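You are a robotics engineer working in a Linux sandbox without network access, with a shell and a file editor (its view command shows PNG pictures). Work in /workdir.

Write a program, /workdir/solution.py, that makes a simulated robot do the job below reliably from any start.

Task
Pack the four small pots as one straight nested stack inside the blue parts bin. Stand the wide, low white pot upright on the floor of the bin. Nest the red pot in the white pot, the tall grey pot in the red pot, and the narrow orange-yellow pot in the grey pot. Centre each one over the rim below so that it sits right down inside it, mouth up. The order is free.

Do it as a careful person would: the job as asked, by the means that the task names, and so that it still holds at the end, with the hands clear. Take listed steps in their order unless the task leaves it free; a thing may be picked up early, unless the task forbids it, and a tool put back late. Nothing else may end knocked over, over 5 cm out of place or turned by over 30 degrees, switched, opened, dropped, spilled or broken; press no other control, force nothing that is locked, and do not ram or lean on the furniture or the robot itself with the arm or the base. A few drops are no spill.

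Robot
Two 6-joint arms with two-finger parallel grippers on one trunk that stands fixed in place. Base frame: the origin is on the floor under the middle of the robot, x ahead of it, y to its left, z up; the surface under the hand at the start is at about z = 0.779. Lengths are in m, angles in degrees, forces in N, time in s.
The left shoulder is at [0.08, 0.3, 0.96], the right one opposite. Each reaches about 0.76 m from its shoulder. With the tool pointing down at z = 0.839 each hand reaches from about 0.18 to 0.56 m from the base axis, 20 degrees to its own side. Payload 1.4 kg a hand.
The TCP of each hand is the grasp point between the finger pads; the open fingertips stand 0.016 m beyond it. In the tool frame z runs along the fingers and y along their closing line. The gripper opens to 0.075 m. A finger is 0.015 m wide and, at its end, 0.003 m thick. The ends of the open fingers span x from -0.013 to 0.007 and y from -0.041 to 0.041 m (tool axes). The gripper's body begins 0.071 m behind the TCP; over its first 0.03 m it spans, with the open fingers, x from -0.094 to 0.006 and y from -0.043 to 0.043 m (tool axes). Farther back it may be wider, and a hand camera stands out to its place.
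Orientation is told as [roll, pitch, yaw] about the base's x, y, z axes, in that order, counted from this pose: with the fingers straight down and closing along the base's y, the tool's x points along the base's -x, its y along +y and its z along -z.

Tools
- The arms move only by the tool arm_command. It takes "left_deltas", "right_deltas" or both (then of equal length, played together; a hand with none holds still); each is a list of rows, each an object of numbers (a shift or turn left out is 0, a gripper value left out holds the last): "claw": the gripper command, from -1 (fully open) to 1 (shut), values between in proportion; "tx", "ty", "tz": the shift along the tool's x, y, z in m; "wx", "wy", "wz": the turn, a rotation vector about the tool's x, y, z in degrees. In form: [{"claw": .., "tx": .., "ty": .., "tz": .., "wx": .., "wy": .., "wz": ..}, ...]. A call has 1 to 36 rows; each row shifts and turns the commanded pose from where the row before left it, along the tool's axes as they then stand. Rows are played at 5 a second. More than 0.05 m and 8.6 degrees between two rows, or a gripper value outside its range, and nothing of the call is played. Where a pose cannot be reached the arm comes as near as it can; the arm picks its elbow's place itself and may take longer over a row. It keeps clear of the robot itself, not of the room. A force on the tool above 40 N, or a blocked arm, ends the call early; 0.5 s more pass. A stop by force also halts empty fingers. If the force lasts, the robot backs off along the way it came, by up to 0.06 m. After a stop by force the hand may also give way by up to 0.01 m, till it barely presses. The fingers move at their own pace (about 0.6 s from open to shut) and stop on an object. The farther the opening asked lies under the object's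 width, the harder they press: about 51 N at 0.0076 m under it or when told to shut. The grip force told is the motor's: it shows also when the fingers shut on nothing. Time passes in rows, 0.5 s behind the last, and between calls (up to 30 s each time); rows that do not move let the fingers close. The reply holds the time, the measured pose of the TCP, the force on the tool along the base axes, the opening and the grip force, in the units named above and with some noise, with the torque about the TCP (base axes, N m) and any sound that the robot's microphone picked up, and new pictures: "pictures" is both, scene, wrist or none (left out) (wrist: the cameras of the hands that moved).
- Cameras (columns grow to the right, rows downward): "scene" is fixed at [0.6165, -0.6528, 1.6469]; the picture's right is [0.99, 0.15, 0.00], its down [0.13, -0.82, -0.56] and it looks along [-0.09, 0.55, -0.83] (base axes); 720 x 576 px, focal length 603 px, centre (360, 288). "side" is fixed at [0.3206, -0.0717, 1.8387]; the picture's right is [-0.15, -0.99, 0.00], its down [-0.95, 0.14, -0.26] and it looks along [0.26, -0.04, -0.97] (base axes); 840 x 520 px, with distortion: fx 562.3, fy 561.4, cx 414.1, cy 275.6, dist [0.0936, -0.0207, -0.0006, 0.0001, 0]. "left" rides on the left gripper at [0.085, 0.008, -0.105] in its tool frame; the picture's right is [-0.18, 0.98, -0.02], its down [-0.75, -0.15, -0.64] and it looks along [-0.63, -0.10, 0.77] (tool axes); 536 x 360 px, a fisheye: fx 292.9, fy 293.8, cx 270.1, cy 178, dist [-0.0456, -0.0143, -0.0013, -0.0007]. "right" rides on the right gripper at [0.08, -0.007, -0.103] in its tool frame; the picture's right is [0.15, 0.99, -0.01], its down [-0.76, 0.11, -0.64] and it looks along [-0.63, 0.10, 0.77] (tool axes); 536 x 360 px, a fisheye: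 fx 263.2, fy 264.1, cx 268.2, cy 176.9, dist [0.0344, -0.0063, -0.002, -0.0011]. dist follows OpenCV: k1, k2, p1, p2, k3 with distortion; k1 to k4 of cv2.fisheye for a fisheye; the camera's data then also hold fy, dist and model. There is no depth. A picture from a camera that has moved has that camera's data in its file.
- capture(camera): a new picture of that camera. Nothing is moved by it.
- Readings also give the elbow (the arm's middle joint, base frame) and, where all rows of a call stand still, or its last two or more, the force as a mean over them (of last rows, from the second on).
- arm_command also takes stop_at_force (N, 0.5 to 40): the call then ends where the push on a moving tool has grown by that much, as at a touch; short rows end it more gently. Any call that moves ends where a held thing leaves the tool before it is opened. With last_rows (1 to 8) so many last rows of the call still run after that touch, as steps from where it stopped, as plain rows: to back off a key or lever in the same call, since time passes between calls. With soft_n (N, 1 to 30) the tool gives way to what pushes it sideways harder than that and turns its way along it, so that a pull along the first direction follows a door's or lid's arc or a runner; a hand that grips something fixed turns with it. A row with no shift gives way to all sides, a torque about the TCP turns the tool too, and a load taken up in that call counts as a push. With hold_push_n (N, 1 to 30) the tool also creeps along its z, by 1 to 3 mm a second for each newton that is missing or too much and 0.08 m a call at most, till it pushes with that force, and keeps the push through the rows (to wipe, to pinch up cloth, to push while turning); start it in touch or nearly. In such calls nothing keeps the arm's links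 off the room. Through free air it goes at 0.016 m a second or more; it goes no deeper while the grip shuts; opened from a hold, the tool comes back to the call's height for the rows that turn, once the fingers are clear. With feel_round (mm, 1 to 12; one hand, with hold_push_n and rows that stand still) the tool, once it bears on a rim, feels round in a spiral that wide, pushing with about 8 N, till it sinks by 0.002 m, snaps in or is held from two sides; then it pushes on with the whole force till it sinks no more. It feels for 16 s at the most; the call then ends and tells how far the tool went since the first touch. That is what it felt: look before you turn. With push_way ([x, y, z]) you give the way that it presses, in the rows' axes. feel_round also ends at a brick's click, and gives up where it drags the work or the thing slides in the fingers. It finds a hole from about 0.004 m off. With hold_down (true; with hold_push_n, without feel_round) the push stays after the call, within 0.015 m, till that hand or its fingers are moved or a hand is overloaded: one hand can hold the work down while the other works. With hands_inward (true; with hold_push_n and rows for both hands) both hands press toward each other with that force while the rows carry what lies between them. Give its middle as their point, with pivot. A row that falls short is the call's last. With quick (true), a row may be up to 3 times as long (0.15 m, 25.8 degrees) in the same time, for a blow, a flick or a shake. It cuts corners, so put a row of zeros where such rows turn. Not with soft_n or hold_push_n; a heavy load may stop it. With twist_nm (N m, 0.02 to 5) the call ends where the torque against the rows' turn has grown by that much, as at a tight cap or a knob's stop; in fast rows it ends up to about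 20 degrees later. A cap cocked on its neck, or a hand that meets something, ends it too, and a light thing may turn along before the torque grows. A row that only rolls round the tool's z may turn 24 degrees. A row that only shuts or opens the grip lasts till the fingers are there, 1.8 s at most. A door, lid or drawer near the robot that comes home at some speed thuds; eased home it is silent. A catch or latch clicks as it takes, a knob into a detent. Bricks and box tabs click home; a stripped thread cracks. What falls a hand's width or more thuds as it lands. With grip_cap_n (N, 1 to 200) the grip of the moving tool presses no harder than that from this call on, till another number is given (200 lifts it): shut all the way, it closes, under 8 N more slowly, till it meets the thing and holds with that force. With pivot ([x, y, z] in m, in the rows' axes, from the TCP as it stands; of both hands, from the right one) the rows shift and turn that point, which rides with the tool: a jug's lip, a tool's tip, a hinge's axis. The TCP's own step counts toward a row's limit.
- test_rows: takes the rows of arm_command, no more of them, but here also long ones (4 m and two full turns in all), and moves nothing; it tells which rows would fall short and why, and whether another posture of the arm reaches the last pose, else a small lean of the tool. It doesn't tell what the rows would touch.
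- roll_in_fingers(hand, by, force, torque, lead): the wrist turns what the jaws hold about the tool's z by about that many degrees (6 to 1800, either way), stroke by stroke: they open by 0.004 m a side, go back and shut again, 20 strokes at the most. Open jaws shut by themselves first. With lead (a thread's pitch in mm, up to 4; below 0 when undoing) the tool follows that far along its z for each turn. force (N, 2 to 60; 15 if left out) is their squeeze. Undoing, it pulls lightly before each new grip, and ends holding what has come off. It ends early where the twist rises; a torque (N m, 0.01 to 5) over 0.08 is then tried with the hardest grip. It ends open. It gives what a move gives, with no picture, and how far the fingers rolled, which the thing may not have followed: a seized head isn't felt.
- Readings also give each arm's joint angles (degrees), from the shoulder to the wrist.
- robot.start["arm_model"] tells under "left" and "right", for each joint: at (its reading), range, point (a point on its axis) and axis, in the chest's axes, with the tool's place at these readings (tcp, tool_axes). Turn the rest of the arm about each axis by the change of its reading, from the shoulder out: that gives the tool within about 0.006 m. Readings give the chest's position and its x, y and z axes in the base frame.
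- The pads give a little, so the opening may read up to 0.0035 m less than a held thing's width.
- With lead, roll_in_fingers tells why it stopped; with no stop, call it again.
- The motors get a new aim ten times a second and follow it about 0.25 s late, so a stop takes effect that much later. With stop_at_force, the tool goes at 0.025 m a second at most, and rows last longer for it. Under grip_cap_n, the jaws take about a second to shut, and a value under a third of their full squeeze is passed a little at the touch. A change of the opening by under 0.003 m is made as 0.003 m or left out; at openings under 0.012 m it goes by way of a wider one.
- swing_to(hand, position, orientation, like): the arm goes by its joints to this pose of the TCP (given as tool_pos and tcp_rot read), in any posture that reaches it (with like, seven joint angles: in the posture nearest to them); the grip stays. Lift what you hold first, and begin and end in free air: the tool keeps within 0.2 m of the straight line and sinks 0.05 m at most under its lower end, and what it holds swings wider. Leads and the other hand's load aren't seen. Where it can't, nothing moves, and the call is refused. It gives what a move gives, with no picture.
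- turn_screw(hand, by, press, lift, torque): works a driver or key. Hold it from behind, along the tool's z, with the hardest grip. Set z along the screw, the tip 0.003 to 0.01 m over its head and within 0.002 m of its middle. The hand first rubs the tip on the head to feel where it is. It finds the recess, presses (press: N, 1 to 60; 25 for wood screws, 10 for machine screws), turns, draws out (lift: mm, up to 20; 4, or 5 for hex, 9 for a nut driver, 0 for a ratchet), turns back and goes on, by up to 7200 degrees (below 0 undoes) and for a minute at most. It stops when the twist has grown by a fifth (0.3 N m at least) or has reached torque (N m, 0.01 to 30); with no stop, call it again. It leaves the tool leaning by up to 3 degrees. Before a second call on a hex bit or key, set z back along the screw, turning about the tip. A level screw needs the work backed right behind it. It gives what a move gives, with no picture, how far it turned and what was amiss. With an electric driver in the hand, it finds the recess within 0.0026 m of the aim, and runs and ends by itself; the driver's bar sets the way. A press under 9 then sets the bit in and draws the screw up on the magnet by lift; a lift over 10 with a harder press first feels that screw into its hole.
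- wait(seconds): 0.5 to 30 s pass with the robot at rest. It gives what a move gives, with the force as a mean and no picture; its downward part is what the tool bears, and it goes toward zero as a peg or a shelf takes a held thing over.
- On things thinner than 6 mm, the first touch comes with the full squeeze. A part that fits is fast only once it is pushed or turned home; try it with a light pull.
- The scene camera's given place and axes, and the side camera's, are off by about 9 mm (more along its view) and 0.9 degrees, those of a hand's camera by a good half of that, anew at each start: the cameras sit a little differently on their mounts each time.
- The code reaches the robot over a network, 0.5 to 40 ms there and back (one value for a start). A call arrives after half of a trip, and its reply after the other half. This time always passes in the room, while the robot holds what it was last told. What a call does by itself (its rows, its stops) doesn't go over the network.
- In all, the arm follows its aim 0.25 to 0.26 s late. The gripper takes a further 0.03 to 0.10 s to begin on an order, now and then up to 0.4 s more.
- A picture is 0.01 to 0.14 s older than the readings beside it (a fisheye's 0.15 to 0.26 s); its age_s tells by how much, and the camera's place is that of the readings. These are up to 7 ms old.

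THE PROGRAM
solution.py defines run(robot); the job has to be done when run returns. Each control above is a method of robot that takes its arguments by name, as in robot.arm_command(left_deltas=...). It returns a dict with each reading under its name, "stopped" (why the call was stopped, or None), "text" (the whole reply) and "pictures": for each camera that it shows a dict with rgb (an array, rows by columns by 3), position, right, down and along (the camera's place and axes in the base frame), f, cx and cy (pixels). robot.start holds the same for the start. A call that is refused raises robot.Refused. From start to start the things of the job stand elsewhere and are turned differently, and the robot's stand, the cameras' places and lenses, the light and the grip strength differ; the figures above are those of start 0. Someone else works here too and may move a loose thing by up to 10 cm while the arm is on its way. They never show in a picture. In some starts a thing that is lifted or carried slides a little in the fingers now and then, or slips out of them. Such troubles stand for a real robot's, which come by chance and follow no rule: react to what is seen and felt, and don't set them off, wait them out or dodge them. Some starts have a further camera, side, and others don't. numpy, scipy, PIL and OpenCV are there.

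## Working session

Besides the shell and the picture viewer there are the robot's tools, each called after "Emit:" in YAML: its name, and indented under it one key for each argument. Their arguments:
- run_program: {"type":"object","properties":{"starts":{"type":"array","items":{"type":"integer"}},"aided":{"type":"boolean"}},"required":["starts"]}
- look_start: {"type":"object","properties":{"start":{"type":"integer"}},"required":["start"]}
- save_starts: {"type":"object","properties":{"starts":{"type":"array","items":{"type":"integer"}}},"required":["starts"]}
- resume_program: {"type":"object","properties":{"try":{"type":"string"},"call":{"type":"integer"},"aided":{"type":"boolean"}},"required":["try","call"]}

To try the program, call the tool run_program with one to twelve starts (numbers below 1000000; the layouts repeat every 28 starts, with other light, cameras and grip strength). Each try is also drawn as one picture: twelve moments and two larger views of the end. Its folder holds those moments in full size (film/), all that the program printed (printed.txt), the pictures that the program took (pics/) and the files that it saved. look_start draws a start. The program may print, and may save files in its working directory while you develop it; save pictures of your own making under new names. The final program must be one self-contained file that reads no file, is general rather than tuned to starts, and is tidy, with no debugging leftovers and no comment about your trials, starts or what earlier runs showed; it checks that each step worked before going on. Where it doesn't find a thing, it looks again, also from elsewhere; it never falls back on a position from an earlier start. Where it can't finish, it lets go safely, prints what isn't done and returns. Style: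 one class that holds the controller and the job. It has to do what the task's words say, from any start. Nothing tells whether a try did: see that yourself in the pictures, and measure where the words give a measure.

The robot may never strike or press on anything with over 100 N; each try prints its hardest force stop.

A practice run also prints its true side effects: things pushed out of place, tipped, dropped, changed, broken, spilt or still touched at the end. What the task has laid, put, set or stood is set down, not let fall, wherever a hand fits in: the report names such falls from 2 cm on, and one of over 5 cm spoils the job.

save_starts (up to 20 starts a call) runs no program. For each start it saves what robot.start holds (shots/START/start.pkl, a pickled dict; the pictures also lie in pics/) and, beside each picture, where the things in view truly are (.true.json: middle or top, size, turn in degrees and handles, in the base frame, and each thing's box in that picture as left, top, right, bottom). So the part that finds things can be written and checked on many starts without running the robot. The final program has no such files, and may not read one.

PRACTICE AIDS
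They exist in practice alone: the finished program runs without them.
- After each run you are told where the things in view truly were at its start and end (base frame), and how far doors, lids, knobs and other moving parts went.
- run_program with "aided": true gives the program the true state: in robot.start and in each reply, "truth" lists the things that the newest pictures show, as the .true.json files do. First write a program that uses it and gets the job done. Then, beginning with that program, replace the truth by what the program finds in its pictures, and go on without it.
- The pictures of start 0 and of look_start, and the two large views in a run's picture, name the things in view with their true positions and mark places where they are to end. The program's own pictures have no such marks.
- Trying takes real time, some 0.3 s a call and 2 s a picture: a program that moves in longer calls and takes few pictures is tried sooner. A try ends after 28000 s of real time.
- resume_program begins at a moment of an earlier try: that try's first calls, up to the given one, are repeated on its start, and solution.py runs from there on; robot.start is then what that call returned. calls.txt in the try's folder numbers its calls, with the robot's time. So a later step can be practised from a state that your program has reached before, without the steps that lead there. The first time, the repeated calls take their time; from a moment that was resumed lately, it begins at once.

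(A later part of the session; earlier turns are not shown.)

```bash
cd /workdir && cat src/a_head.py src/c_core.py
```

```text
"""Nest four pots (white, red, grey, orange) as one stack inside the blue parts bin.

One Kalman filter holds the places of the things together with the errors of the
cameras and arms; it is fed by fitting outlines to the pictures.  A sampling planner
chooses grasps that are in reach and clear, and the last centimetres of every pick
and placement are steered by the hand's camera.  Lengths are in m, angles in rad.
"""
import itertools
from types import SimpleNamespace

import cv2
import numpy as np
from scipy import ndimage
from scipy.spatial import ConvexHull, cKDTree
from scipy.spatial.transform import Rotation

DEG = np.pi / 180
UP = np.array([0.0, 0.0, 1.0])
HANDS = ("left", "right")

# The arm: link lengths, the TCP from the wrist's centre, and each joint's lag by friction.
SHOULDER, UPPER_ARM, FOREARM, WRIST = 0.02, 0.264, 0.2522, 0.074
ELBOW_STRAIGHT = 13.76 * DEG
TCP_OFFSET = np.array([0.044, 0.0, 0.1663])
JOINT_LAG = np.array([0.2, 0.7, 0.5, 0.45, 0.3, 0.3]) * DEG
JOINT_RANGE = np.array([[-140, -85, 2, -88, -88, -118], [140, 115, 173, 88, 88, 118]]) * DEG
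FOLDED = np.array([0, -40, 130, 50, 0, 0]) * DEG
DOWN = np.diag([-1.0, 1.0, -1.0])
OPEN = 0.075
# How far the tool may lie from where the joint model puts it.
PLAY = np.array(3 * [0.0025] + 3 * [0.4 * DEG])

# The +y finger in tool axes, y counted from its pad: its outline as the hand's camera
# sees it, and the corners of its solid.
MIRROR = np.array([1.0, -1.0, 1.0])
FINGER_OUTLINE = np.array([
    [-0.0507, 0.0022, -0.0367], [-0.0069, -0.0003, 0.0129], [0.006, 0.0001, 0.0165],
    [0.0068, 0.0029, 0.016], [0.007, 0.0076, -0.0113], [0.0069, 0.0239, -0.0501],
    [0.0038, 0.0256, -0.0653]])
FINGER_SOLID = np.vstack([FINGER_OUTLINE, [[0.004, 0.003, -0.066], [-0.09, 0.003, -0.066],
                                           [-0.09, 0.02, -0.066]]])
# The middle of each hand camera's housing, in tool axes.
HOUSING = {"left": (0.091, 0.009, -0.12), "right": (0.091, -0.009, -0.12)}
PALM_SOLID = np.array(list(itertools.product((-0.094, 0.004), (-0.05, 0.05), (-0.1, -0.062))))

# Nominal shapes; the size of each thing is measured as a scale on them.
# Pots, from the outermost inward: rim radius, foot radius, height.
POTS = {"white": (0.0436, 0.0385, 0.0504), "red": (0.0386, 0.0335, 0.0702),
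        "grey": (0.0353, 0.0311, 0.1104), "orange": (0.0319, 0.028, 0.08)}
# The bin: half width, half length, height, height of the low front, length of the slope.
BIN = (0.0725, 0.111, 0.115, 0.053, 0.048)
# What each pot stands in, and how high over the foot of that its floor or taper stops it.
BELOW = {"white": ("bin", 0.004), "red": ("white", 0.004), "grey": ("red", 0.0235), "orange": ("grey", 0.02)}
# The depth of the bench in front of the cabinet that stands on it.
STRIP = 0.405
COLOURED = ("bin", "red", "orange")

# The planner's costs: of setting a pot down for a new grasp, and of what is not worth trying.
REGRASP, HOPELESS = 4.0, 300.0


# ---------------------------------------------------------------- geometry

def unit(v):
    return v / np.maximum(np.linalg.norm(v, axis=-1, keepdims=True), 1e-12)


def turn(vector):
    """Rotation matrix of a rotation vector."""
    return cv2.Rodrigues(np.asarray(vector, float))[0]


def about(axis, angle):
    """Rotation matrices about the coordinate axis 0, 1 or 2."""
    i, j = (axis + 1) % 3, (axis + 2) % 3
    rot = np.zeros(np.shape(angle) + (3, 3))
    rot[..., axis, axis] = 1
    rot[..., i, i] = rot[..., j, j] = np.cos(angle)
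    rot[..., j, i] = np.sin(angle)
    rot[..., i, j] = -rot[..., j, i]
    return rot


def frame(place=(0, 0, 0), rot=np.eye(3)):
    """4 x 4 poses from places and rotation matrices."""
    place = np.asarray(place, float)
    pose = np.zeros(np.broadcast_shapes(place.shape[:-1], rot.shape[:-2]) + (4, 4))
    pose[..., :3, :3], pose[..., :3, 3], pose[..., 3, 3] = rot, place, 1
    return pose


def apply(pose, points):
    return points @ np.swapaxes(pose[..., :3, :3], -1, -2) + pose[..., None, :3, 3]


def shifted(pose, shift):
    return frame(pose[..., :3, 3] + shift, pose[..., :3, :3])


def nudged(pose, twist):
    """The pose shifted, and turned about its own origin, along the outer axes."""
    return frame(pose[..., :3, 3] + twist[:3], turn(twist[3:6]) @ pose[..., :3, :3])


def difference(goal, pose):
    """The twist that nudges the pose to the goal."""
    spin = Rotation.from_matrix(goal[:3, :3] @ pose[:3, :3].T).as_rotvec()
    return np.r_[goal[:3, 3] - pose[:3, 3], spin]


def grid(*axes):
    return np.stack(np.meshgrid(*axes, indexing="ij"), -1).reshape(-1, len(axes))


def steeply(excess):
    return np.exp(np.minimum(excess, 8))


def midpoints(count):
    return (np.arange(count) + 0.5) / count


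def blocked(points, eye, faces, solid):
    """Which points lie behind a solid face of a convex body, seen from the eye."""
    slope = (points - eye) @ faces[:, :3].T + 1e-12
    hit = -(faces[:, :3] @ eye + faces[:, 3]) / slope
    enter, leave = np.where(slope < 0, hit, -np.inf), np.where(slope > 0, hit, np.inf)
    first, last = enter.max(1), leave.min(1)
    return (first < last) & (last > 0) & (
        (first < 1) & solid[enter.argmax(1)] | (last < 1) & solid[leave.argmin(1)])


# ---------------------------------------------------------------- kinematics

def chain(base, q):
    """Points and axes of the six joints, and the tool's pose."""
    swing = about(2, q[..., 0])
    pitch = np.cumsum(q[..., 1:4], -1)
    upper, fore, hand = (swing @ about(1, angle) for angle in
                         (pitch[..., 0], pitch[..., 1] - ELBOW_STRAIGHT, pitch[..., 2]))
    shoulder = base + SHOULDER * swing[..., 0]
    elbow = shoulder + UPPER_ARM * upper[..., 2]
    wrist = elbow + FOREARM * fore[..., 2]
    centre = wrist + WRIST * hand[..., 2]
    rot = hand @ about(0, q[..., 4]) @ about(2, q[..., 5])
    points = np.stack([base + 0 * elbow, shoulder, elbow, wrist, centre, centre], -2)
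    axes = np.stack([swing[..., 2]] + 3 * [swing[..., 1]] + [hand[..., 0], rot[..., 2]], -2)
    return points, axes, frame(centre + rot @ TCP_OFFSET, rot)


def joints_for(base, pose, least_bend):
    """Joint angles that come nearest to tool poses, and the reach left (below 0: too far)."""
    centre = pose[..., :3, 3] - pose[..., :3, :3] @ TCP_OFFSET - base
    swing = np.arctan2(centre[..., 1], centre[..., 0])
    rot = about(2, -swing) @ pose[..., :3, :3]
    pitch = np.arctan2(rot[..., 0, 2], rot[..., 2, 2]) % (2 * np.pi)
    out = np.hypot(centre[..., 0], centre[..., 1]) - SHOULDER - WRIST * np.sin(pitch)
    up = centre[..., 2] - WRIST * np.cos(pitch)
    span = np.hypot(out, up)
    bend = np.arccos(np.clip((span ** 2 - UPPER_ARM ** 2 - FOREARM ** 2)
                             / (2 * UPPER_ARM * FOREARM), -1, np.cos(least_bend)))
    lean = np.arctan2(out, up) - np.arctan2(FOREARM * np.sin(bend),
                                            UPPER_ARM + FOREARM * np.cos(bend))
    elbow = bend + ELBOW_STRAIGHT
    q = np.stack([swing, lean, elbow, pitch - lean - elbow,
                  np.arcsin(np.clip(-rot[..., 1, 2], -1, 1)),
                  np.arctan2(rot[..., 1, 0], rot[..., 1, 1])], -1)
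    return q, UPPER_ARM + FOREARM - span


def between(start, goal, step):
    """Poses on the straight way to the goal, about a step apart."""
    twist = difference(goal, start)
    count = int(max(np.linalg.norm(twist[:3]), 0.2 * np.linalg.norm(twist[3:])) / step) + 1
    return np.array([nudged(start, twist * (i + 1) / count) for i in range(count)])


def rows_through(base, path):
    """Rows that lead from the first joint angles of a path through the others, easing out."""
    def steps(part):
        poses = chain(base, np.array(part))[2]
        moves = np.linalg.inv(poses[:-1]) @ poses[1:]
        return np.c_[moves[:, :3, 3], Rotation.from_matrix(moves[:, :3, :3]).as_rotvec() / DEG]

    fine = [path[0]]
    for start, end in zip(path, path[1:]):
        for count in itertools.count(2):
            part = np.linspace(start, end, count)
            if (np.linalg.norm(steps(part).reshape(-1, 2, 3), axis=2) < (0.04, 8)).all():
                break
        fine += list(part[1:])
    fine[-1:] = [fine[-2] + share * (fine[-1] - fine[-2]) for share in (0.55, 0.85, 1)]
    return [dict(zip(("tx", "ty", "tz", "wx", "wy", "wz"), row)) for row in steps(fine).tolist()]


# ---------------------------------------------------------------- pictures

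def pixels(view, points):
    """Pixels of points given in the camera's axes."""
    x, y, z = np.moveaxis(points, -1, 0)
    k = view.dist
    if view.fisheye:
        r = np.hypot(x, y) + 1e-9
        angle = np.minimum(np.arctan2(r, z), 1.45)
        s = angle * angle
        gain = angle * (1 + s * (k[0] + s * (k[1] + s * (k[2] + s * k[3])))) / r
        u, v = x * gain, y * gain
    else:
        z = np.maximum(z, 1e-3)
        x, y = x / z, y / z
        s = np.minimum(x * x + y * y, 1.5)
        gain = 1 + s * (k[0] + s * (k[1] + s * k[4])) + 2 * (k[2] * y + k[3] * x) * (s < 1.5)
        u, v = x * gain + k[3] * s, y * gain + k[2] * s
    return np.stack([u, v], -1) * view.focal + view.centre


def project(view, eye, points):
    return pixels(view, (points - eye[:3, 3]) @ eye[:3, :3])


def project_edges(view, eye, points, tangents):
    """Pixels of edge points and the unit normals there."""
    at = project(view, eye, points)
    along = unit(project(view, eye, points + 1e-3 * tangents) - at)
    return at, along[..., ::-1] * [-1, 1]


def sample(image, at):
    """Bilinear look-up for an array of pixels of any shape."""
    flat = at.reshape(-1, 2).astype(np.float32)
    rows = np.resize(flat, (-(-len(flat) // 512), 512, 2))
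    found = cv2.remap(image, rows, None, cv2.INTER_LINEAR, borderMode=cv2.BORDER_CONSTANT)
    return found.reshape(-1, *image.shape[2:])[:len(flat)].reshape(at.shape[:-1] + image.shape[2:])


def make_view(name, picture):
    """A picture with its lens, its edge directions and its colour maps."""
    rgb = np.asarray(picture["rgb"], np.float32)
    image = cv2.GaussianBlur(rgb, (0, 0), 0.7)
    soft = np.log(cv2.GaussianBlur(rgb, (0, 0), 1.0) + 25)
    gx, gy = cv2.Sobel(soft, -1, 1, 0) / 8, cv2.Sobel(soft, -1, 0, 1) / 8
    xx, xy, yy = (cv2.GaussianBlur(g.sum(2), (0, 0), 0.8) for g in (gx * gx, gx * gy, gy * gy))
    noise = 5 * np.percentile(xx + yy, 40) + 0.012 ** 2
    r, g, b = np.moveaxis(image / (image.sum(2, keepdims=True) + 30), 2, 0)
    tints = {"bin": b - np.maximum(r, g), "red": r - 1.7 * np.maximum(g, b) + 0.04,
             "orange": np.minimum(np.minimum(r - 0.04, 1.4 * g) - 1.45 * b, 2.1 * g - r + 0.1)}
    lit = cv2.morphologyEx((image.max(2) > 14).astype(np.uint8), cv2.MORPH_CLOSE, np.ones((15, 15)))
    u, _, vt = np.linalg.svd(np.column_stack([picture[k] for k in ("right", "down", "along")]))
    return SimpleNamespace(
        name=name, image=image, pose=frame(picture["position"], u @ vt),
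        focal=np.array([picture["f"], picture.get("fy", picture["f"])]),
        centre=np.array([picture["cx"], picture["cy"]]) - 0.5,
        dist=np.r_[picture.get("dist", []), np.zeros(5)], fisheye=picture.get("model") == "fisheye",
        grain=np.dstack([xx - yy, 2 * xy]) / (xx + yy + np.float32(noise))[..., None],
        colour={k: np.clip((tint - 0.06) / 0.08, 0, 1) for k, tint in tints.items()},
        valid=cv2.erode(lit, np.ones((7, 7)), borderValue=0).astype(np.float32))


def edge_support(view, at, normals):
    """Near 1 where the picture has an edge that runs the expected way, else 0 or less."""
    nx, ny = normals[..., 0], normals[..., 1]
    grain = sample(view.grain, at)
    return grain[..., 0] * (nx * nx - ny * ny) + grain[..., 1] * 2 * nx * ny


def nearest_edges(view, at, normals, reach):
    """Offsets along the normals to the likeliest edges, and how distinct these are."""
    steps = np.arange(-reach - 1, reach + 1.01, 0.5)
    side = normals[:, None, ::-1] * [-1.5, 1.5]
    line = at[:, None] + steps[:, None] * normals[:, None]
    shade = sum(sample(view.image, line + k * side) for k in (-1, 0, 1)) / 3
    slope = np.linalg.norm(shade[:, 4:] - shade[:, :-4], axis=2) / (shade.mean((1, 2))[:, None] + 30)
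    before, here, after, steps = slope[:, :-2], slope[:, 1:-1], slope[:, 2:], steps[3:-3]
    merit = (here >= before) * (here > after) * here ** 0.7 * np.exp(-(steps / (0.9 * reach)) ** 2)
    best = np.arange(len(at)), merit.argmax(1)
    a, b, c, found = before[best], here[best], after[best], merit[best] > 0
    offset = steps[best[1]] + 0.25 * (a - c) / np.minimum(a - 2 * b + c, -1e-9)
    return np.where(found, offset, 0), found * b * b / (b * b + 0.06 ** 2)


# ---------------------------------------------------------------- shapes

def polyline(corners, counts):
    """Points along a line of corners, with the line's direction at each."""
    runs = list(zip(corners, np.diff(corners, axis=0), counts))
    return (np.vstack([start + np.outer(midpoints(n), run) for start, run, n in runs]),
            np.vstack([np.tile(unit(run), (n, 1)) for _, run, n in runs]))


def corners_of(name):
    """Corners of a thing's convex hull in its own axes, from the middle of its foot."""
    if name == "bin":
        wide, long, high, front, slope = BIN
        side = ((long, 0), (long, high), (slope - long, high), (-long, front), (-long, 0))
        return np.array([[x, y, z] for x in (-wide, wide) for y, z in side])
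    rim, foot, height = POTS[name]
    ring = about(2, 2 * np.pi * midpoints(20))[..., 0]
    return np.vstack([foot * ring, rim * ring + height * UP])


def bin_outline(eye, spacing):
    """Points and tangents of the bin's silhouette; the eye is in the bin's axes."""
    corners = corners_of("bin")
    ahead = unit(corners.mean(0) - eye)
    right = unit(np.cross(ahead, [0.3, 0.5, 0.01]))
    seen = (corners - eye) @ np.column_stack([right, np.cross(ahead, right), ahead])
    loop = ConvexHull(seen[:, :2] / np.maximum(seen[:, 2:], 1e-3)).vertices[::-1]
    loop = corners[np.r_[loop, loop[0]]]
    lengths = np.linalg.norm(np.diff(loop, axis=0), axis=1)
    points, tangents = polyline(loop, np.ceil(lengths / spacing).astype(int))
    return points, tangents, np.full(len(points), spacing), np.ones(len(points), bool)


def pot_outline(name, eye, count, axis=UP):
    """Points, tangents, lengths and silhouette flags of the edges that a pot shows.

    The eyes, of which there may be many, and the points count from its foot.
    """
    rim, foot, height = POTS[name]
    level = (eye * axis).sum(-1, keepdims=True)
    flat = eye - level * axis
    distance = np.linalg.norm(flat, axis=-1, keepdims=True) + 1e-9
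    graze = np.arccos(np.clip((foot + (rim - foot) * level / height) / distance, -1, 1))
    run, one = midpoints(count), np.ones_like(graze)
    near, far = (2 * run - 1) * graze, graze + 2 * run * (np.pi - graze)
    above, below = level > height, level < 0
    parts = [(near, 1, 2 * graze * rim * np.where(above, 1.5, 1), ~above, -1),
             (far, above, 2 * (np.pi - graze) * (rim * above + foot * below), True, 2 * above - 1),
             (near, 0, 2 * graze * foot * (1 if name in COLOURED else 0.5), True, 1),
             (graze * np.sign(run - 0.5), 2 * run % 1, 2 * height * (graze > 0.3), True, 0)]
    angle, rise, length, outer, sense = (
        np.concatenate([part[k] * one * np.ones(count) for part in parts], -1) for k in range(5))
    toward, axis = (flat / distance)[..., None, :], np.asarray(axis)[..., None, :]
    beside = np.cross(axis, toward)
    cos, sin, rise, sense = (a[..., None] for a in (np.cos(angle), np.sin(angle), rise, sense))
    radial = cos * toward + sin * beside
    slant = radial * (rim - foot) + axis * height
    tangents = np.where(sense == 0, np.sign(sin) * slant / height, sense * (cos * beside - sin * toward))
    return radial * foot + rise * slant, tangents, length / count, outer > 0


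def finger_outline(width):
    points, tangents = polyline(FINGER_OUTLINE + [0, width / 2, 0], (8, 3, 3, 5, 8, 3))
    return np.vstack([points, points * MIRROR]), np.vstack([tangents, -tangents * MIRROR])



def surface_of(name):
    """Points all over the walls of a thing, in its own axes."""
    corners = corners_of(name)
    if name == "bin":
        tops = polyline(corners[[1, 2, 3, 8, 7, 6, 1]], (30, 14, 24, 14, 30, 24))[0]
        tops = np.vstack([tops, tops * [0.925, 0.95, 1]])
        feet = tops * [1, 1, 0]
    else:
        feet, tops = np.split(corners, 2)
    return np.linspace(feet, tops, 18).reshape(-1, 3)


def hand_balls(hand, width):
    """Centres and radii of balls that cover the hand and its camera, in tool axes."""
    back = polyline(np.array([[0.005, 0, 0.017, 0.002], [0.003, 0, -0.011, 0.004],
                              [-0.004, 0, -0.05, 0.012], [-0.006, 0, -0.066, 0.012]]), (4, 4, 1))[0]
    edge = np.linspace([-0.006, 0, 0.011, 0.002], [-0.075, 0, -0.064, 0.008], 9)
    finger = np.vstack([back, edge])
    finger[:, 1] = width / 2 + finger[:, 3]
    palm = grid([-0.005, -0.03, -0.058, -0.083], [-0.032, 0, 0.032], [-0.082], [0.014])
    wrist = [[-0.044, 0, z, 0.033] for z in (-0.115, -0.14, -0.166, -0.24)] + [[-0.09, 0, -0.166, 0.035]]
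    boom = np.linspace([0, 0, -0.115, 0.007], [*HOUSING[hand], 0.007], 6)
    return np.vstack([finger, finger * [1, -1, 1, 1], palm, wrist, boom, [[*HOUSING[hand], 0.017]]])


def grasp_pose(name, side, tilt, depth, ahead=0.0):
    """The tool's pose in a pot's axes, tilted toward +x with its tips this deep under the rim.

    Side 1 or -1 pinches the wall on that side; side 0 centres the hand on the pot.
    """
    rim, foot, height = POTS[name]
    rot = about(0, -side * (rim - foot) / height) @ about(1, -tilt) @ DOWN
    middle = 0.45 * depth * np.tan(tilt) - 0.01 * np.cos(tilt) ** 3
    tip = [(middle if side else min(middle + 0.003, 0.008)) + ahead, side * (rim - 0.002), height - depth]
    return frame(tip - rot @ FINGER_OUTLINE[2], rot)


def grasps_of(name):
    """Ways to hold a pot: the pose, the openings to take and to leave it, and a cost."""
    grasps = []
    for tilt in np.array([0, 12, 22, 30, 37, 43, 48, 53, 57, 61, 65, 69, 73, 76]) * DEG:
        steep = (tilt / (55 * DEG)) ** 4
        if name == "orange":
            grasps += [SimpleNamespace(pose=grasp_pose(name, 0, tilt, 0.014 + short / 2, -short), tilt=tilt,
                                       side=0, wide=OPEN, free=OPEN, cost=steep + (short / 0.005) ** 2)
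                       for short in ((0, 0.005, 0.01, 0.015, 0.02) if tilt > 63 * DEG else (0,))]
        elif tilt < 70 * DEG:
            depth = min(0.016 if name == "white" else 0.019, 0.034 / np.tan(tilt + 1e-6))
            grasps += [SimpleNamespace(pose=grasp_pose(name, side, tilt, depth), tilt=tilt,
                                       side=side, wide=0.026, free=0.016, cost=steep) for side in (1, -1)]
    return grasps

class PotPacker:
    """The controller and the job."""

    def __init__(self, robot):
        self.robot = robot
        self.reading = dict(robot.start)
        self.fixed = [name for name in robot.start["pictures"] if name not in HANDS]
        self.slots, self.mean, self.cov = {}, np.zeros(0), np.zeros((0, 0))
        self.things, self.arms, self.footprints = {}, {}, []
        self.stack, self.spot, self.edge = [], np.zeros(3), None
        self.believe("bench", [0.015], [0.779])
        for camera in self.fixed:
            self.believe(camera, 3 * [0.009] + 3 * [0.7 * DEG])
        for name in ("bin", *POTS):
            self.believe((name, "scale"), [0.04 if name == "bin" else 0.008], [1.0])
        for hand in HANDS:
            chest = np.array(robot.start["chest position"])
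            axis = robot.start["arm_model"][hand]["point"][0]
            arm = self.arms[hand] = SimpleNamespace(base=chest + [axis[0], axis[1], 0], q=None, lag=JOINT_LAG)
            self.believe((hand, "mount"), 3 * [0.005] + 3 * [0.3 * DEG])
            self.believe((hand, "joints"), np.array([1, 1.2, 2, 2, 2, 3, 1, 1, 1]) * DEG)
            self.believe((hand, "play"), PLAY)
            self.read_arm(hand)
            arm.aim = arm.q
            seen = make_view(hand, robot.start["pictures"][hand])
            arm.mount = np.linalg.inv(chain(arm.base, arm.q)[2]) @ seen.pose
            # The joints' errors turn the tool by degrees but shift it by millimetres only.
            postures = np.array([[0, 27, 93, 60, 0, 0], [0, 45, 60, 30, 0, 0]]) * DEG
            _, jacobian = self.sensitivity(lambda: np.ravel([self.tool(hand, q)[:3, 3] for q in postures]))
            self.cov = self.cov - self.gain(jacobian, 0.008 ** 2 * np.eye(6)) @ jacobian @ self.cov

    # ------------------------------------------------------------ the estimate

    def believe(self, key, spread, mean=0.0):
        """Start, or start afresh, one block of the estimate."""
        if key not in self.slots:
            self.slots[key] = len(self.mean) + np.arange(len(spread))
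            self.mean, self.cov = (np.pad(a, (0, len(spread))) for a in (self.mean, self.cov))
        slot = self.slots[key]
        self.mean[slot] = mean
        self.cov[slot] = self.cov[:, slot] = 0
        self.cov[slot, slot] = np.square(spread)

    def loosen(self, key, spread):
        slot = self.slots[key]
        self.cov[slot, slot] += np.square(spread)

    def value(self, key):
        return self.mean[self.slots[key]]

    def bench(self):
        return self.value("bench")[0]

    def scale(self, name):
        return self.value((name, "scale"))[0]

    def joint_error(self, hand, q):
        """True minus read joint angles: an offset each, and the sag of the pitch joints."""
        error = self.value((hand, "joints"))
        lever = np.sin(np.cumsum(q[..., 1:4], -1) - [0, ELBOW_STRAIGHT, 0])
        sag = np.zeros_like(q)
        sag[..., 1:4] = error[6:] * (lever @ np.array([[0.6, 0, 0], [0.35, 0.8, 0], [0.1, 0.25, 1]]))
        return error[:6] + sag

    def tool(self, hand, q=None):
        """The true pose of the tool at these joint readings."""
        arm = self.arms[hand]
        q = arm.q if q is None else q
        return nudged(chain(arm.base, q + self.joint_error(hand, q))[2], self.value((hand, "play")))

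    def eye(self, view):
        """The true pose of the camera that took a view, while the arms have not moved since."""
        if view.name in HANDS:
            return self.tool(view.name) @ nudged(self.arms[view.name].mount, self.value((view.name, "mount")))
        return nudged(view.pose, self.value(view.name))

    def carrier(self, holder):
        """Pose of what bears a thing: a hand, another thing, or else the bench."""
        if holder in HANDS:
            return self.tool(holder)
        return self.pose(holder) if holder else frame(self.bench() * UP)

    def pose(self, name):
        """Pose of a thing: the middle of its foot, with z toward its mouth."""
        thing = self.things[name]
        return self.carrier(thing.holder) @ nudged(thing.origin, self.value(name))

    def locate(self, name, pose, spread, holder=None):
        """Take a thing to be about there."""
        self.things[name] = SimpleNamespace(holder=holder, origin=np.linalg.inv(self.carrier(holder)) @ pose)
        self.believe(name, spread)

    def sensitivity(self, function):
        """The function's value, and its Jacobian by the estimate."""
        value = function()
        jacobian = np.zeros((len(value), len(self.mean)))
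        for i in np.flatnonzero(np.diag(self.cov) > 0):
            self.mean[i] += 1e-6
            jacobian[:, i] = (function() - value) / 1e-6
            self.mean[i] -= 1e-6
        return value, jacobian

    def gain(self, jacobian, noise):
        spread = jacobian @ self.cov
        return np.linalg.solve(spread @ jacobian.T + noise, spread).T


    def unsettle(self, name, shift, tilt=0.0):
        """Allow for a thing having slid: on its support, or about the fingers that hold it."""
        thing, slot = self.things[name], self.slots[name]
        if thing.holder in HANDS:
            spins = tilt * thing.origin[:3, :2].T
            modes = np.vstack([shift * np.eye(6)[:3], np.c_[np.cross(spins, thing.origin[:3, 3]), spins]])
            self.cov[np.ix_(slot, slot)] += modes.T @ modes
        else:
            self.loosen(name, [shift, shift, 0, 0, 0, 5 * shift * (name == "bin")])

    def mouth(self, name):
        return self.pose(name)[:3] @ [0, 0, POTS[name][2] * self.scale(name), 1]
```

```bash
cd /workdir && cat src/d_see.py src/e_move.py
```

```text
    # ------------------------------------------------------------ seeing

    def view(self, camera, picture):
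        """A view in which the camera's own hand is masked out."""
        view = make_view(camera, picture)
        if camera in HANDS:
            eye = nudged(self.arms[camera].mount, self.value((camera, "mount")))
            finger = FINGER_SOLID + [0, self.reading[camera + "_width"] / 2, 0]
            pieces = [finger[:5], finger[[0, 4, 5, 6, 7, 8, 9]]]
            mask = np.zeros(view.valid.shape, np.uint8)
            for solid in pieces + [piece * MIRROR for piece in pieces] + [PALM_SOLID]:
                at = project(view, eye, (solid[:, None] + solid).reshape(-1, 3) / 2)
                cv2.fillConvexPoly(mask, cv2.convexHull(np.round(at).astype(np.int32)), 1)
            view.valid *= 1 - cv2.dilate(mask, np.ones((7, 7)))
        return view

    def calibrate_mount(self, hand, picture):
        """Find the hand camera's true place on its bracket from the fingers' outline."""
        view, key = make_view(hand, picture), (hand, "mount")
        points, tangents = finger_outline(self.reading[hand + "_width"])
        mount = self.arms[hand].mount
        normals = project_edges(view, mount, points, tangents)[1]
        shifts = grid(*3 * [np.arange(-0.021, 0.0211, 0.0015)])
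        at, shade = project(view, mount, points - shifts[:, None]), np.log(view.image.mean(2) + 20)
        step = np.clip(sample(shade, at - 3 * normals) - sample(shade, at + 3 * normals), -0.6, 0.6)
        prior = self.mean.copy()
        self.mean[self.slots[key][:3]] = shifts[step.mean(1).argmax()]

        def relative():
            return np.linalg.inv(nudged(mount, self.value(key)))[:3].ravel()

        chain_rule = self.sensitivity(relative)[1]
        for reach in (5, 4, 3, 2, 2):
            cov = self.fit_edges(view, relative(), chain_rule, prior, points, tangents, 2.0, reach)
        self.cov = cov

    def fit_edges(self, view, relative, chain_rule, prior, points, tangents, weights, reach):
        """One step of the iterated filter; moves the mean and returns the covariance."""
        rot, place = np.hsplit(relative.reshape(3, 4), [3])
        seen = points @ rot.T + place.T
        at, normals = project_edges(view, np.eye(4), seen, tangents @ rot.T)
        offsets, distinct = nearest_edges(view, at, normals, reach)
        slope = np.stack([((pixels(view, seen + 1e-5 * e) - at) * normals).sum(1) for e in np.eye(3)], 1)
        jacobian = (1e5 * slope[:, :, None] * np.c_[points, np.ones(len(at))][:, None]).reshape(-1, 12)
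        jacobian = jacobian @ chain_rule
        trust = weights * distinct / (1 + (offsets / (0.35 * reach)) ** 2) + 1e-6
        shared = np.c_[0.3 * normals, 0.25 * np.sign(((at - at.mean(0)) * normals).sum(1))]
        gain = self.gain(jacobian, np.diag(0.6 ** 2 / trust) + shared @ shared.T)
        self.mean = prior + gain @ (offsets + jacobian @ (self.mean - prior))
        cov = self.cov - gain @ jacobian @ self.cov
        return (cov + cov.T) / 2

    def in_sight(self, view, points, own=None):
        """Which points of the room neither a thing nor an arm hides from the camera."""
        eye = self.eye(view)[:3, 3]
        clear = np.ones(len(points), bool)
        for name in self.things:
            if name != own:
                local = apply(np.linalg.inv(self.pose(name)), np.vstack([points, eye])) / self.scale(name)
                faces = ConvexHull(corners_of(name)).equations
                clear &= ~blocked(local[:-1], local[-1], faces, faces[:, 2] < 0.3)
        for hand in HANDS:
            if hand != view.name:
                rays = points - eye
                for centre, radius in zip(*self.arm_balls(hand)):
                    part = np.clip(rays @ (centre - eye) / (rays * rays).sum(1), 0, 1)
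                    clear &= np.linalg.norm(eye + part[:, None] * rays - centre, axis=1) > radius
        return clear

    def outline(self, view, name):
        """The edges of a thing that nothing hides, in its own axes, and their share of all."""
        eye, pose, scale = self.eye(view), self.pose(name), self.scale(name)
        local = apply(np.linalg.inv(pose), eye[None, :3, 3])[0] / scale
        pixel = np.linalg.norm(local - 0.05 * UP) / view.focal[0]
        points, tangents, lengths, outer = (
            bin_outline(local, 6 * pixel) if name == "bin" else pot_outline(name, local, 30))
        weights = np.minimum(lengths / (4 * pixel), 1.5)
        where = apply(pose, scale * points)
        aside = 2.5 * pixel * unit(np.cross(where - eye[:3, 3], tangents @ pose[:3, :3].T))
        keep = self.in_sight(view, np.vstack([where + aside, where - aside]), name).reshape(2, -1).all(0)
        keep &= weights > 0
        return SimpleNamespace(points=points[keep], tangents=tangents[keep], weights=weights[keep],
                               outer=outer[keep], whole=weights.sum())

    def support(self, view, name, points, tangents, outer, middle):
        """How well the picture bears out each edge point (camera axes), and whether it shows it."""
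        at, normals = project_edges(view, np.eye(4), points, tangents)
        outward = 2.5 * normals * np.sign(((at - pixels(view, middle)) * normals).sum(-1, keepdims=True))
        merit = edge_support(view, at, normals)
        if name in COLOURED:
            step = sample(view.colour[name], at - outward) - sample(view.colour[name], at + outward)
            merit = np.where(outer, 0.4 * merit + 0.7 * step - 0.1, 0.6 * merit)
        else:
            merit = merit - sample(sum(view.colour.values()), at - outward) * outer * np.maximum(merit, 0)
        return merit, sample(view.valid, at)

    def register(self, view, name):
        """Fit a thing where it is expected.  True: seen; False: not there; None: cannot tell."""
        def relative():
            pose = np.linalg.inv(self.eye(view)) @ self.pose(name)
            return (pose[:3] * np.r_[3 * [self.scale(name)], 1]).ravel()

        def judge(edges, shifts):
            rot, place = np.hsplit(relative().reshape(3, 4), [3])
            merit, shown = self.support(view, name, edges.points @ rot.T + place.T + shifts[:, None],
                                        edges.tangents @ rot.T, edges.outer,
                                        rot @ middle[:3] + place.T + shifts[:, None])
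            return (merit * shown) @ edges.weights, shown @ edges.weights

        middle, still = np.r_[corners_of(name).mean(0), 1], np.zeros((1, 3))
        edges = self.outline(view, name)
        if len(edges.points) < 8 or judge(edges, still)[1][0] < max(8, 0.2 * edges.whole):
            return None
        value, chain_rule = self.sensitivity(relative)
        centre, moves = value.reshape(3, 4) @ middle, middle @ chain_rule.reshape(3, 4, -1)
        spread = moves @ self.cov @ moves.T + 1e-8 * np.eye(3)
        right = unit(np.cross([0, 1, 0], centre))
        axes = np.array([right, np.cross(unit(centre), right), unit(centre)])
        distance = np.linalg.norm(centre)
        step = distance / view.focal[0] * np.array([1.5, 1.5, distance / 0.04]) * ((2, 2, 0.8) if name == "bin" else 1)
        counts = np.minimum(3.5 * np.sqrt(np.diag(axes @ spread @ axes.T)) / step + 1, (20, 20, 5)).astype(int)
        shifts = grid(*(np.arange(-n, n + 1) for n in counts)) * step @ axes
        surprise = (shifts @ np.linalg.inv(spread) * shifts).sum(1)
        shifts, surprise = shifts[surprise < 25], surprise[surprise < 25]
        merit, shown = judge(edges, shifts)
        best = shifts[np.argmax((merit - 0.15 * shown) / edges.weights.sum() - 0.006 * surprise)]
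        prior = self.mean
        self.mean = prior + self.cov @ moves.T @ np.linalg.solve(spread, best)
        for reach in (10, 7, 5, 3, 2, 2) if name == "bin" else (5, 4, 3, 2, 2):
            edges = self.outline(view, name)
            if len(edges.points) < 8:
                self.mean = prior
                return None
            value = relative()
            shown = sample(view.valid, pixels(view, apply(value.reshape(3, 4), edges.points)))
            cov = self.fit_edges(view, value, chain_rule, prior, edges.points, edges.tangents,
                                 edges.weights * shown, reach)
        (merit,), (shown,) = judge(edges, still)
        self.note("fit", view.name, name, round(merit / (shown + 1e-6), 2), round(shown), round(shown / edges.whole, 2))  # DEV
        if shown > 6 and merit > 0.33 * shown + 1:
            self.cov = cov
            return True
        self.mean = prior
        return False if shown > 0.5 * edges.whole else None

    def evidence(self, views, name, feet, axes=UP):
        """For each view, how much it speaks for a pot with its foot at each of these places."""
        found = np.zeros((len(views), len(feet)))
        axes = np.broadcast_to(axes, feet.shape)
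        for row, view in zip(found, views):
            eye = self.eye(view)
            middles = (feet + POTS[name][2] / 2 * axes - eye[:3, 3]) @ eye[:3, :3]
            likely = cv2.dilate(view.colour[name] if name in COLOURED else view.valid, np.ones((35, 35)))
            chosen = np.flatnonzero(sample(likely, pixels(view, middles)) > 0.5)
            for part in np.array_split(chosen, len(chosen) // 4000 + 1) if len(chosen) else ():
                points, tangents, lengths, outer = pot_outline(name, eye[:3, 3] - feet[part], 10, axes[part])
                merit, shown = self.support(view, name, (points + feet[part, None] - eye[:3, 3]) @ eye[:3, :3],
                                            tangents @ eye[:3, :3], outer, middles[part, None])
                row[part] = (merit * shown * lengths).sum(1) / lengths.sum(1)
        return found

    def find_pot(self, views, name, near, within):
        """Search the bench around a place for a standing pot, and fit it."""
        steps = np.arange(-within, within, 0.004)
        feet = np.c_[grid(steps, steps) + near[:2], np.full(len(steps) ** 2, self.bench())]
        free = np.min([np.linalg.norm(feet - arm.base, axis=1) for arm in self.arms.values()], 0) < 0.95
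        for other in self.things:
            if other != name and not self.things[other].holder:
                free &= np.linalg.norm((feet - self.pose(other)[:3, 3])[:, :2], axis=1) > 0.055
        found = np.zeros((len(views), len(feet)))
        found[:, free] = self.evidence(views, name, feet[free])
        found = ndimage.maximum_filter(found.reshape(-1, len(steps), len(steps)), (1, 3, 3))
        total = ndimage.gaussian_filter(np.maximum(found - 0.15, 0).sum(0), 0.7).ravel()
        self.note("find", name, feet[total.argmax()], total.max(), total[np.linalg.norm(feet - feet[total.argmax()], axis=1) > 0.04].max())  # DEV
        return feet[total.argmax()], total.max()

    def find_bin(self, views):
        """Search for the bin by its colour, then by its outline at each turn."""
        spots = np.c_[grid(np.arange(0, 1.1, 0.01), np.arange(-1, 1, 0.01)), np.full(22000, self.bench())]
        blue = sum(sample(view.colour["bin"], project(view, self.eye(view), spots + 0.06 * UP)) for view in views)
        near = spots[ndimage.gaussian_filter(blue.reshape(110, 200), 6, mode="constant").argmax()]
        places = near + grid(*2 * [np.arange(-0.07, 0.071, 0.005)], [0])
        best = (0.0, None)
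        for rot in about(2, np.arange(0, 360, 5) * DEG):
            total = 0
            for view in views:
                eye = self.eye(view)
                points, tangents, _, outer = bin_outline((eye[:3, 3] - near) @ rot, 0.015)
                middles = (places[:, None] + 0.05 * UP - eye[:3, 3]) @ eye[:3, :3]
                merit, shown = self.support(view, "bin", middles + (points - 0.05 * UP) @ rot.T @ eye[:3, :3],
                                            tangents @ rot.T @ eye[:3, :3], outer, middles)
                total = total + ndimage.grey_dilation((merit * shown).mean(1).reshape(29, 29), 3).ravel()
            if total.max() > best[0]:
                best = (total.max(), frame(places[total.argmax()], rot))
        return best[::-1]

    def find_edge(self, views):
        """Axes on the bench's edge between the robot and the things, with x pointing inward."""
        ground = np.vstack(self.footprints)
        middle = np.r_[ground[:, :2].mean(0), self.bench()]
        best = (-1.0, None)
        for rot in about(2, np.arange(-85, 85, 0.5) * DEG):
            inward, along, _ = rot.T
            offsets = (ground @ inward).min() - np.arange(-0.03, 0.2, 0.003)
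            feet = middle + np.outer(offsets - middle @ inward, inward)
            points = feet[:, None] + np.outer(np.linspace(-0.4, 0.4, 80), along)
            total = 0
            for view in views:
                at, normals = project_edges(view, self.eye(view), points, along)
                merit = (edge_support(view, at, normals) * sample(view.valid, at)).mean(1)
                total = total + ndimage.grey_dilation(merit, 3) + merit
            total *= offsets > 0.05
            if total.max() > best[0]:
                best = (total.max(), frame(offsets[total.argmax()] * inward, rot))
        self.note("edge", best[0], np.arctan2(best[1][1, 0], best[1][0, 0]) / DEG, np.linalg.norm(best[1][:3, 3]))  # DEV
        return best[1]

    # ------------------------------------------------------------ moving

    def read_arm(self, hand):
        """Take the joint angles from the readings; a move loosens what is known of the play."""
        arm, sign = self.arms[hand], -1 if hand == "left" else 1
        angles = np.delete(self.reading[hand + "_joint angles"], 2) - [0, 0, 0, 0, 90, 0]
        q = angles * [sign, 1, 1, 1, sign, sign] * DEG
        rot = Rotation.from_euler("xyz", self.reading[hand + "_tcp_rot"], degrees=True).as_matrix()
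        points, axes, pose = chain(arm.base, q)
        weight = np.array([1, 1, 1, 0.15, 0.15, 0.15])
        jacobian = (np.c_[np.cross(axes, pose[:3, 3] - points), axes] * weight).T
        miss = weight * difference(frame(self.reading[hand + "_tool_pos"], rot * [-1, 1, -1]), pose)
        q = q + np.linalg.solve(jacobian.T @ jacobian + 0.005 * np.eye(6), jacobian.T @ miss)
        moved = 0 if arm.q is None else np.abs(q - arm.q).max() / DEG
        if moved > 0.12:
            kept, slot = 0.93 * np.exp(-moved / 60), self.slots[hand, "play"]
            self.mean[slot] *= kept
            self.cov[slot] *= kept
            self.cov[:, slot] *= kept
            self.loosen((hand, "play"), PLAY * np.sqrt(1 - kept ** 2))
        arm.q = q

    def balls(self, hand, width=None):
        """Balls that cover a hand and what it holds, in tool axes."""
        balls = [hand_balls(hand, self.reading[hand + "_width"] if width is None else width)]
        for name, thing in self.things.items():
            if thing.holder == hand and width is None:
                balls.append(np.c_[apply(nudged(thing.origin, self.value(name)), corners_of(name)), np.zeros(40)])
        return np.vstack(balls)

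    def arm_balls(self, hand):
        """Centres and radii of balls that cover an arm where it stands."""
        arm, balls = self.arms[hand], self.balls(hand, self.reading[hand + "_width"])
        links = polyline(chain(arm.base, arm.q)[0][1:4], (6, 6))[0]
        return np.vstack([links, apply(self.tool(hand), balls[:, :3])]), np.r_[12 * [0.038], balls[:, 3] + 0.004]

    def joints(self, hand, pose, least_bend=10 * DEG):
        """Joint readings that truly put the tool at these poses, and the reach that is left."""
        q, spare = joints_for(self.arms[hand].base, nudged(pose, -self.value((hand, "play"))), least_bend)
        return q - self.joint_error(hand, q - self.joint_error(hand, q)), spare

    def command(self, hand, rows):
        """Play rows on one arm and take in the readings; a stop is a setback."""
        for first in range(0, len(rows), 36):
            reply = self.robot.arm_command(**{hand + "_deltas": rows[first:first + 36]})
            self.reading.update(reply)
            self.read_arm(hand)
            if reply["stopped"]:
                self.arms[hand].aim = self.arms[hand].q
                raise RuntimeError(reply["stopped"])

    def follow(self, hand, path, width=None, pressing=False):
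        """Go through these joint readings, aiming ahead of each joint by its lag."""
        arm = self.arms[hand]
        path = np.vstack([arm.q, np.clip(path, *(JOINT_RANGE + [[DEG], [-DEG]]))])
        lead, aims = arm.aim - arm.q, [arm.aim]
        for q, step in zip(path[1:], np.diff(path, axis=0)):
            moving = np.clip(step / (0.2 * DEG), -1, 1)
            lead = lead + moving * arm.lag - np.abs(moving) * lead
            aims.append(q + lead)
        rows = rows_through(arm.base, np.array(aims))
        if width is not None:
            rows[0]["claw"] = 1 - 2 * width / OPEN
        self.command(hand, rows + [{"tx": 0.0}])
        self.moved(hand, path, np.array(aims))  # DEV
        arm.aim = aims[-1]
        if not pressing:
            miss = path[-1] - arm.q
            arm.aim = arm.aim - miss + 0.6 * np.clip(miss, -1.5 * DEG, 1.5 * DEG)
            arm.lag = np.clip(arm.lag + 0.1 * moving * np.clip(miss, -DEG, DEG), 0.3 * JOINT_LAG, 2 * JOINT_LAG)

    def glide(self, hand, goal, step=0.012, pressing=False):
        """Go straight to a pose."""
        self.follow(hand, self.joints(hand, between(self.tool(hand), goal, step))[0], pressing=pressing)

    def settle(self, hand, goal, tolerance, point=(0, 0, 0)):
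        """Bring this point of the tool to its place in a pose, sinking in short steps; returns what is left."""
        misses = []
        while True:
            miss = (goal - self.tool(hand))[:3] @ [*point, 1]
            self.note("settle", miss * 1000)  # DEV
            misses.append(np.linalg.norm(miss))
            stalled = len(misses) > 2 and misses[-1] > max(0.004, misses[-2] - 0.2 * min(misses[-2], 0.025))
            if np.linalg.norm(miss / tolerance) < 1 or stalled or len(misses) > 5 + misses[0] / 0.025:
                return miss
            self.glide(hand, shifted(goal, max(0, -miss[2] - 0.027) * UP))

    def travel(self, hand, goal, width=None):
        """Go to a pose along a straight track, as high as the things under it demand."""
        start = self.tool(hand)
        track = np.concatenate([start[None], between(start, goal, 0.025)])
        poses = shifted(track[:, None], np.outer(np.arange(0, 0.2, 0.01), UP))
        q = np.clip(self.joints(hand, poses, 20 * DEG)[0], *JOINT_RANGE)
        balls = self.balls(hand) if width is None else np.vstack([self.balls(hand), self.balls(hand, width)])
        tight = self.clearance(self.tool(hand, q), balls, self.obstacles(hand)) < 0.02
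        levels = (tight[:, :-1] * np.arange(1, tight.shape[1])).max(1)
        levels = ndimage.maximum_filter1d(levels, 3)
        levels = np.minimum(np.maximum.accumulate(levels), np.maximum.accumulate(levels[::-1])[::-1])
        path = np.vstack([q[0, 2:levels[0]:2], q[np.arange(len(q)), levels], q[-1, :levels[-1]:2][::-1]])
        self.follow(hand, path[int(levels[0] == 0):], width)

    def fold(self, hand, toward, posture=FOLDED):
        """Draw an arm back, with its camera facing a place."""
        arm = self.arms[hand]
        way = toward - arm.base
        if np.abs(arm.q - FOLDED)[1:].max() > 35 * DEG:
            self.travel(hand, self.tool(hand, np.r_[arm.q[0], FOLDED[1:]]))
        goal = np.r_[np.arctan2(way[1], way[0]), posture[1:]]
        if np.abs(arm.q - goal).max() > 5 * DEG:
            self.follow(hand, [goal], OPEN)

    def grip(self, hand, width):
        self.command(hand, [{"claw": 1 - 2 * width / OPEN}, {"tx": 0.0}])
        return self.reading[hand + "_width"]
```

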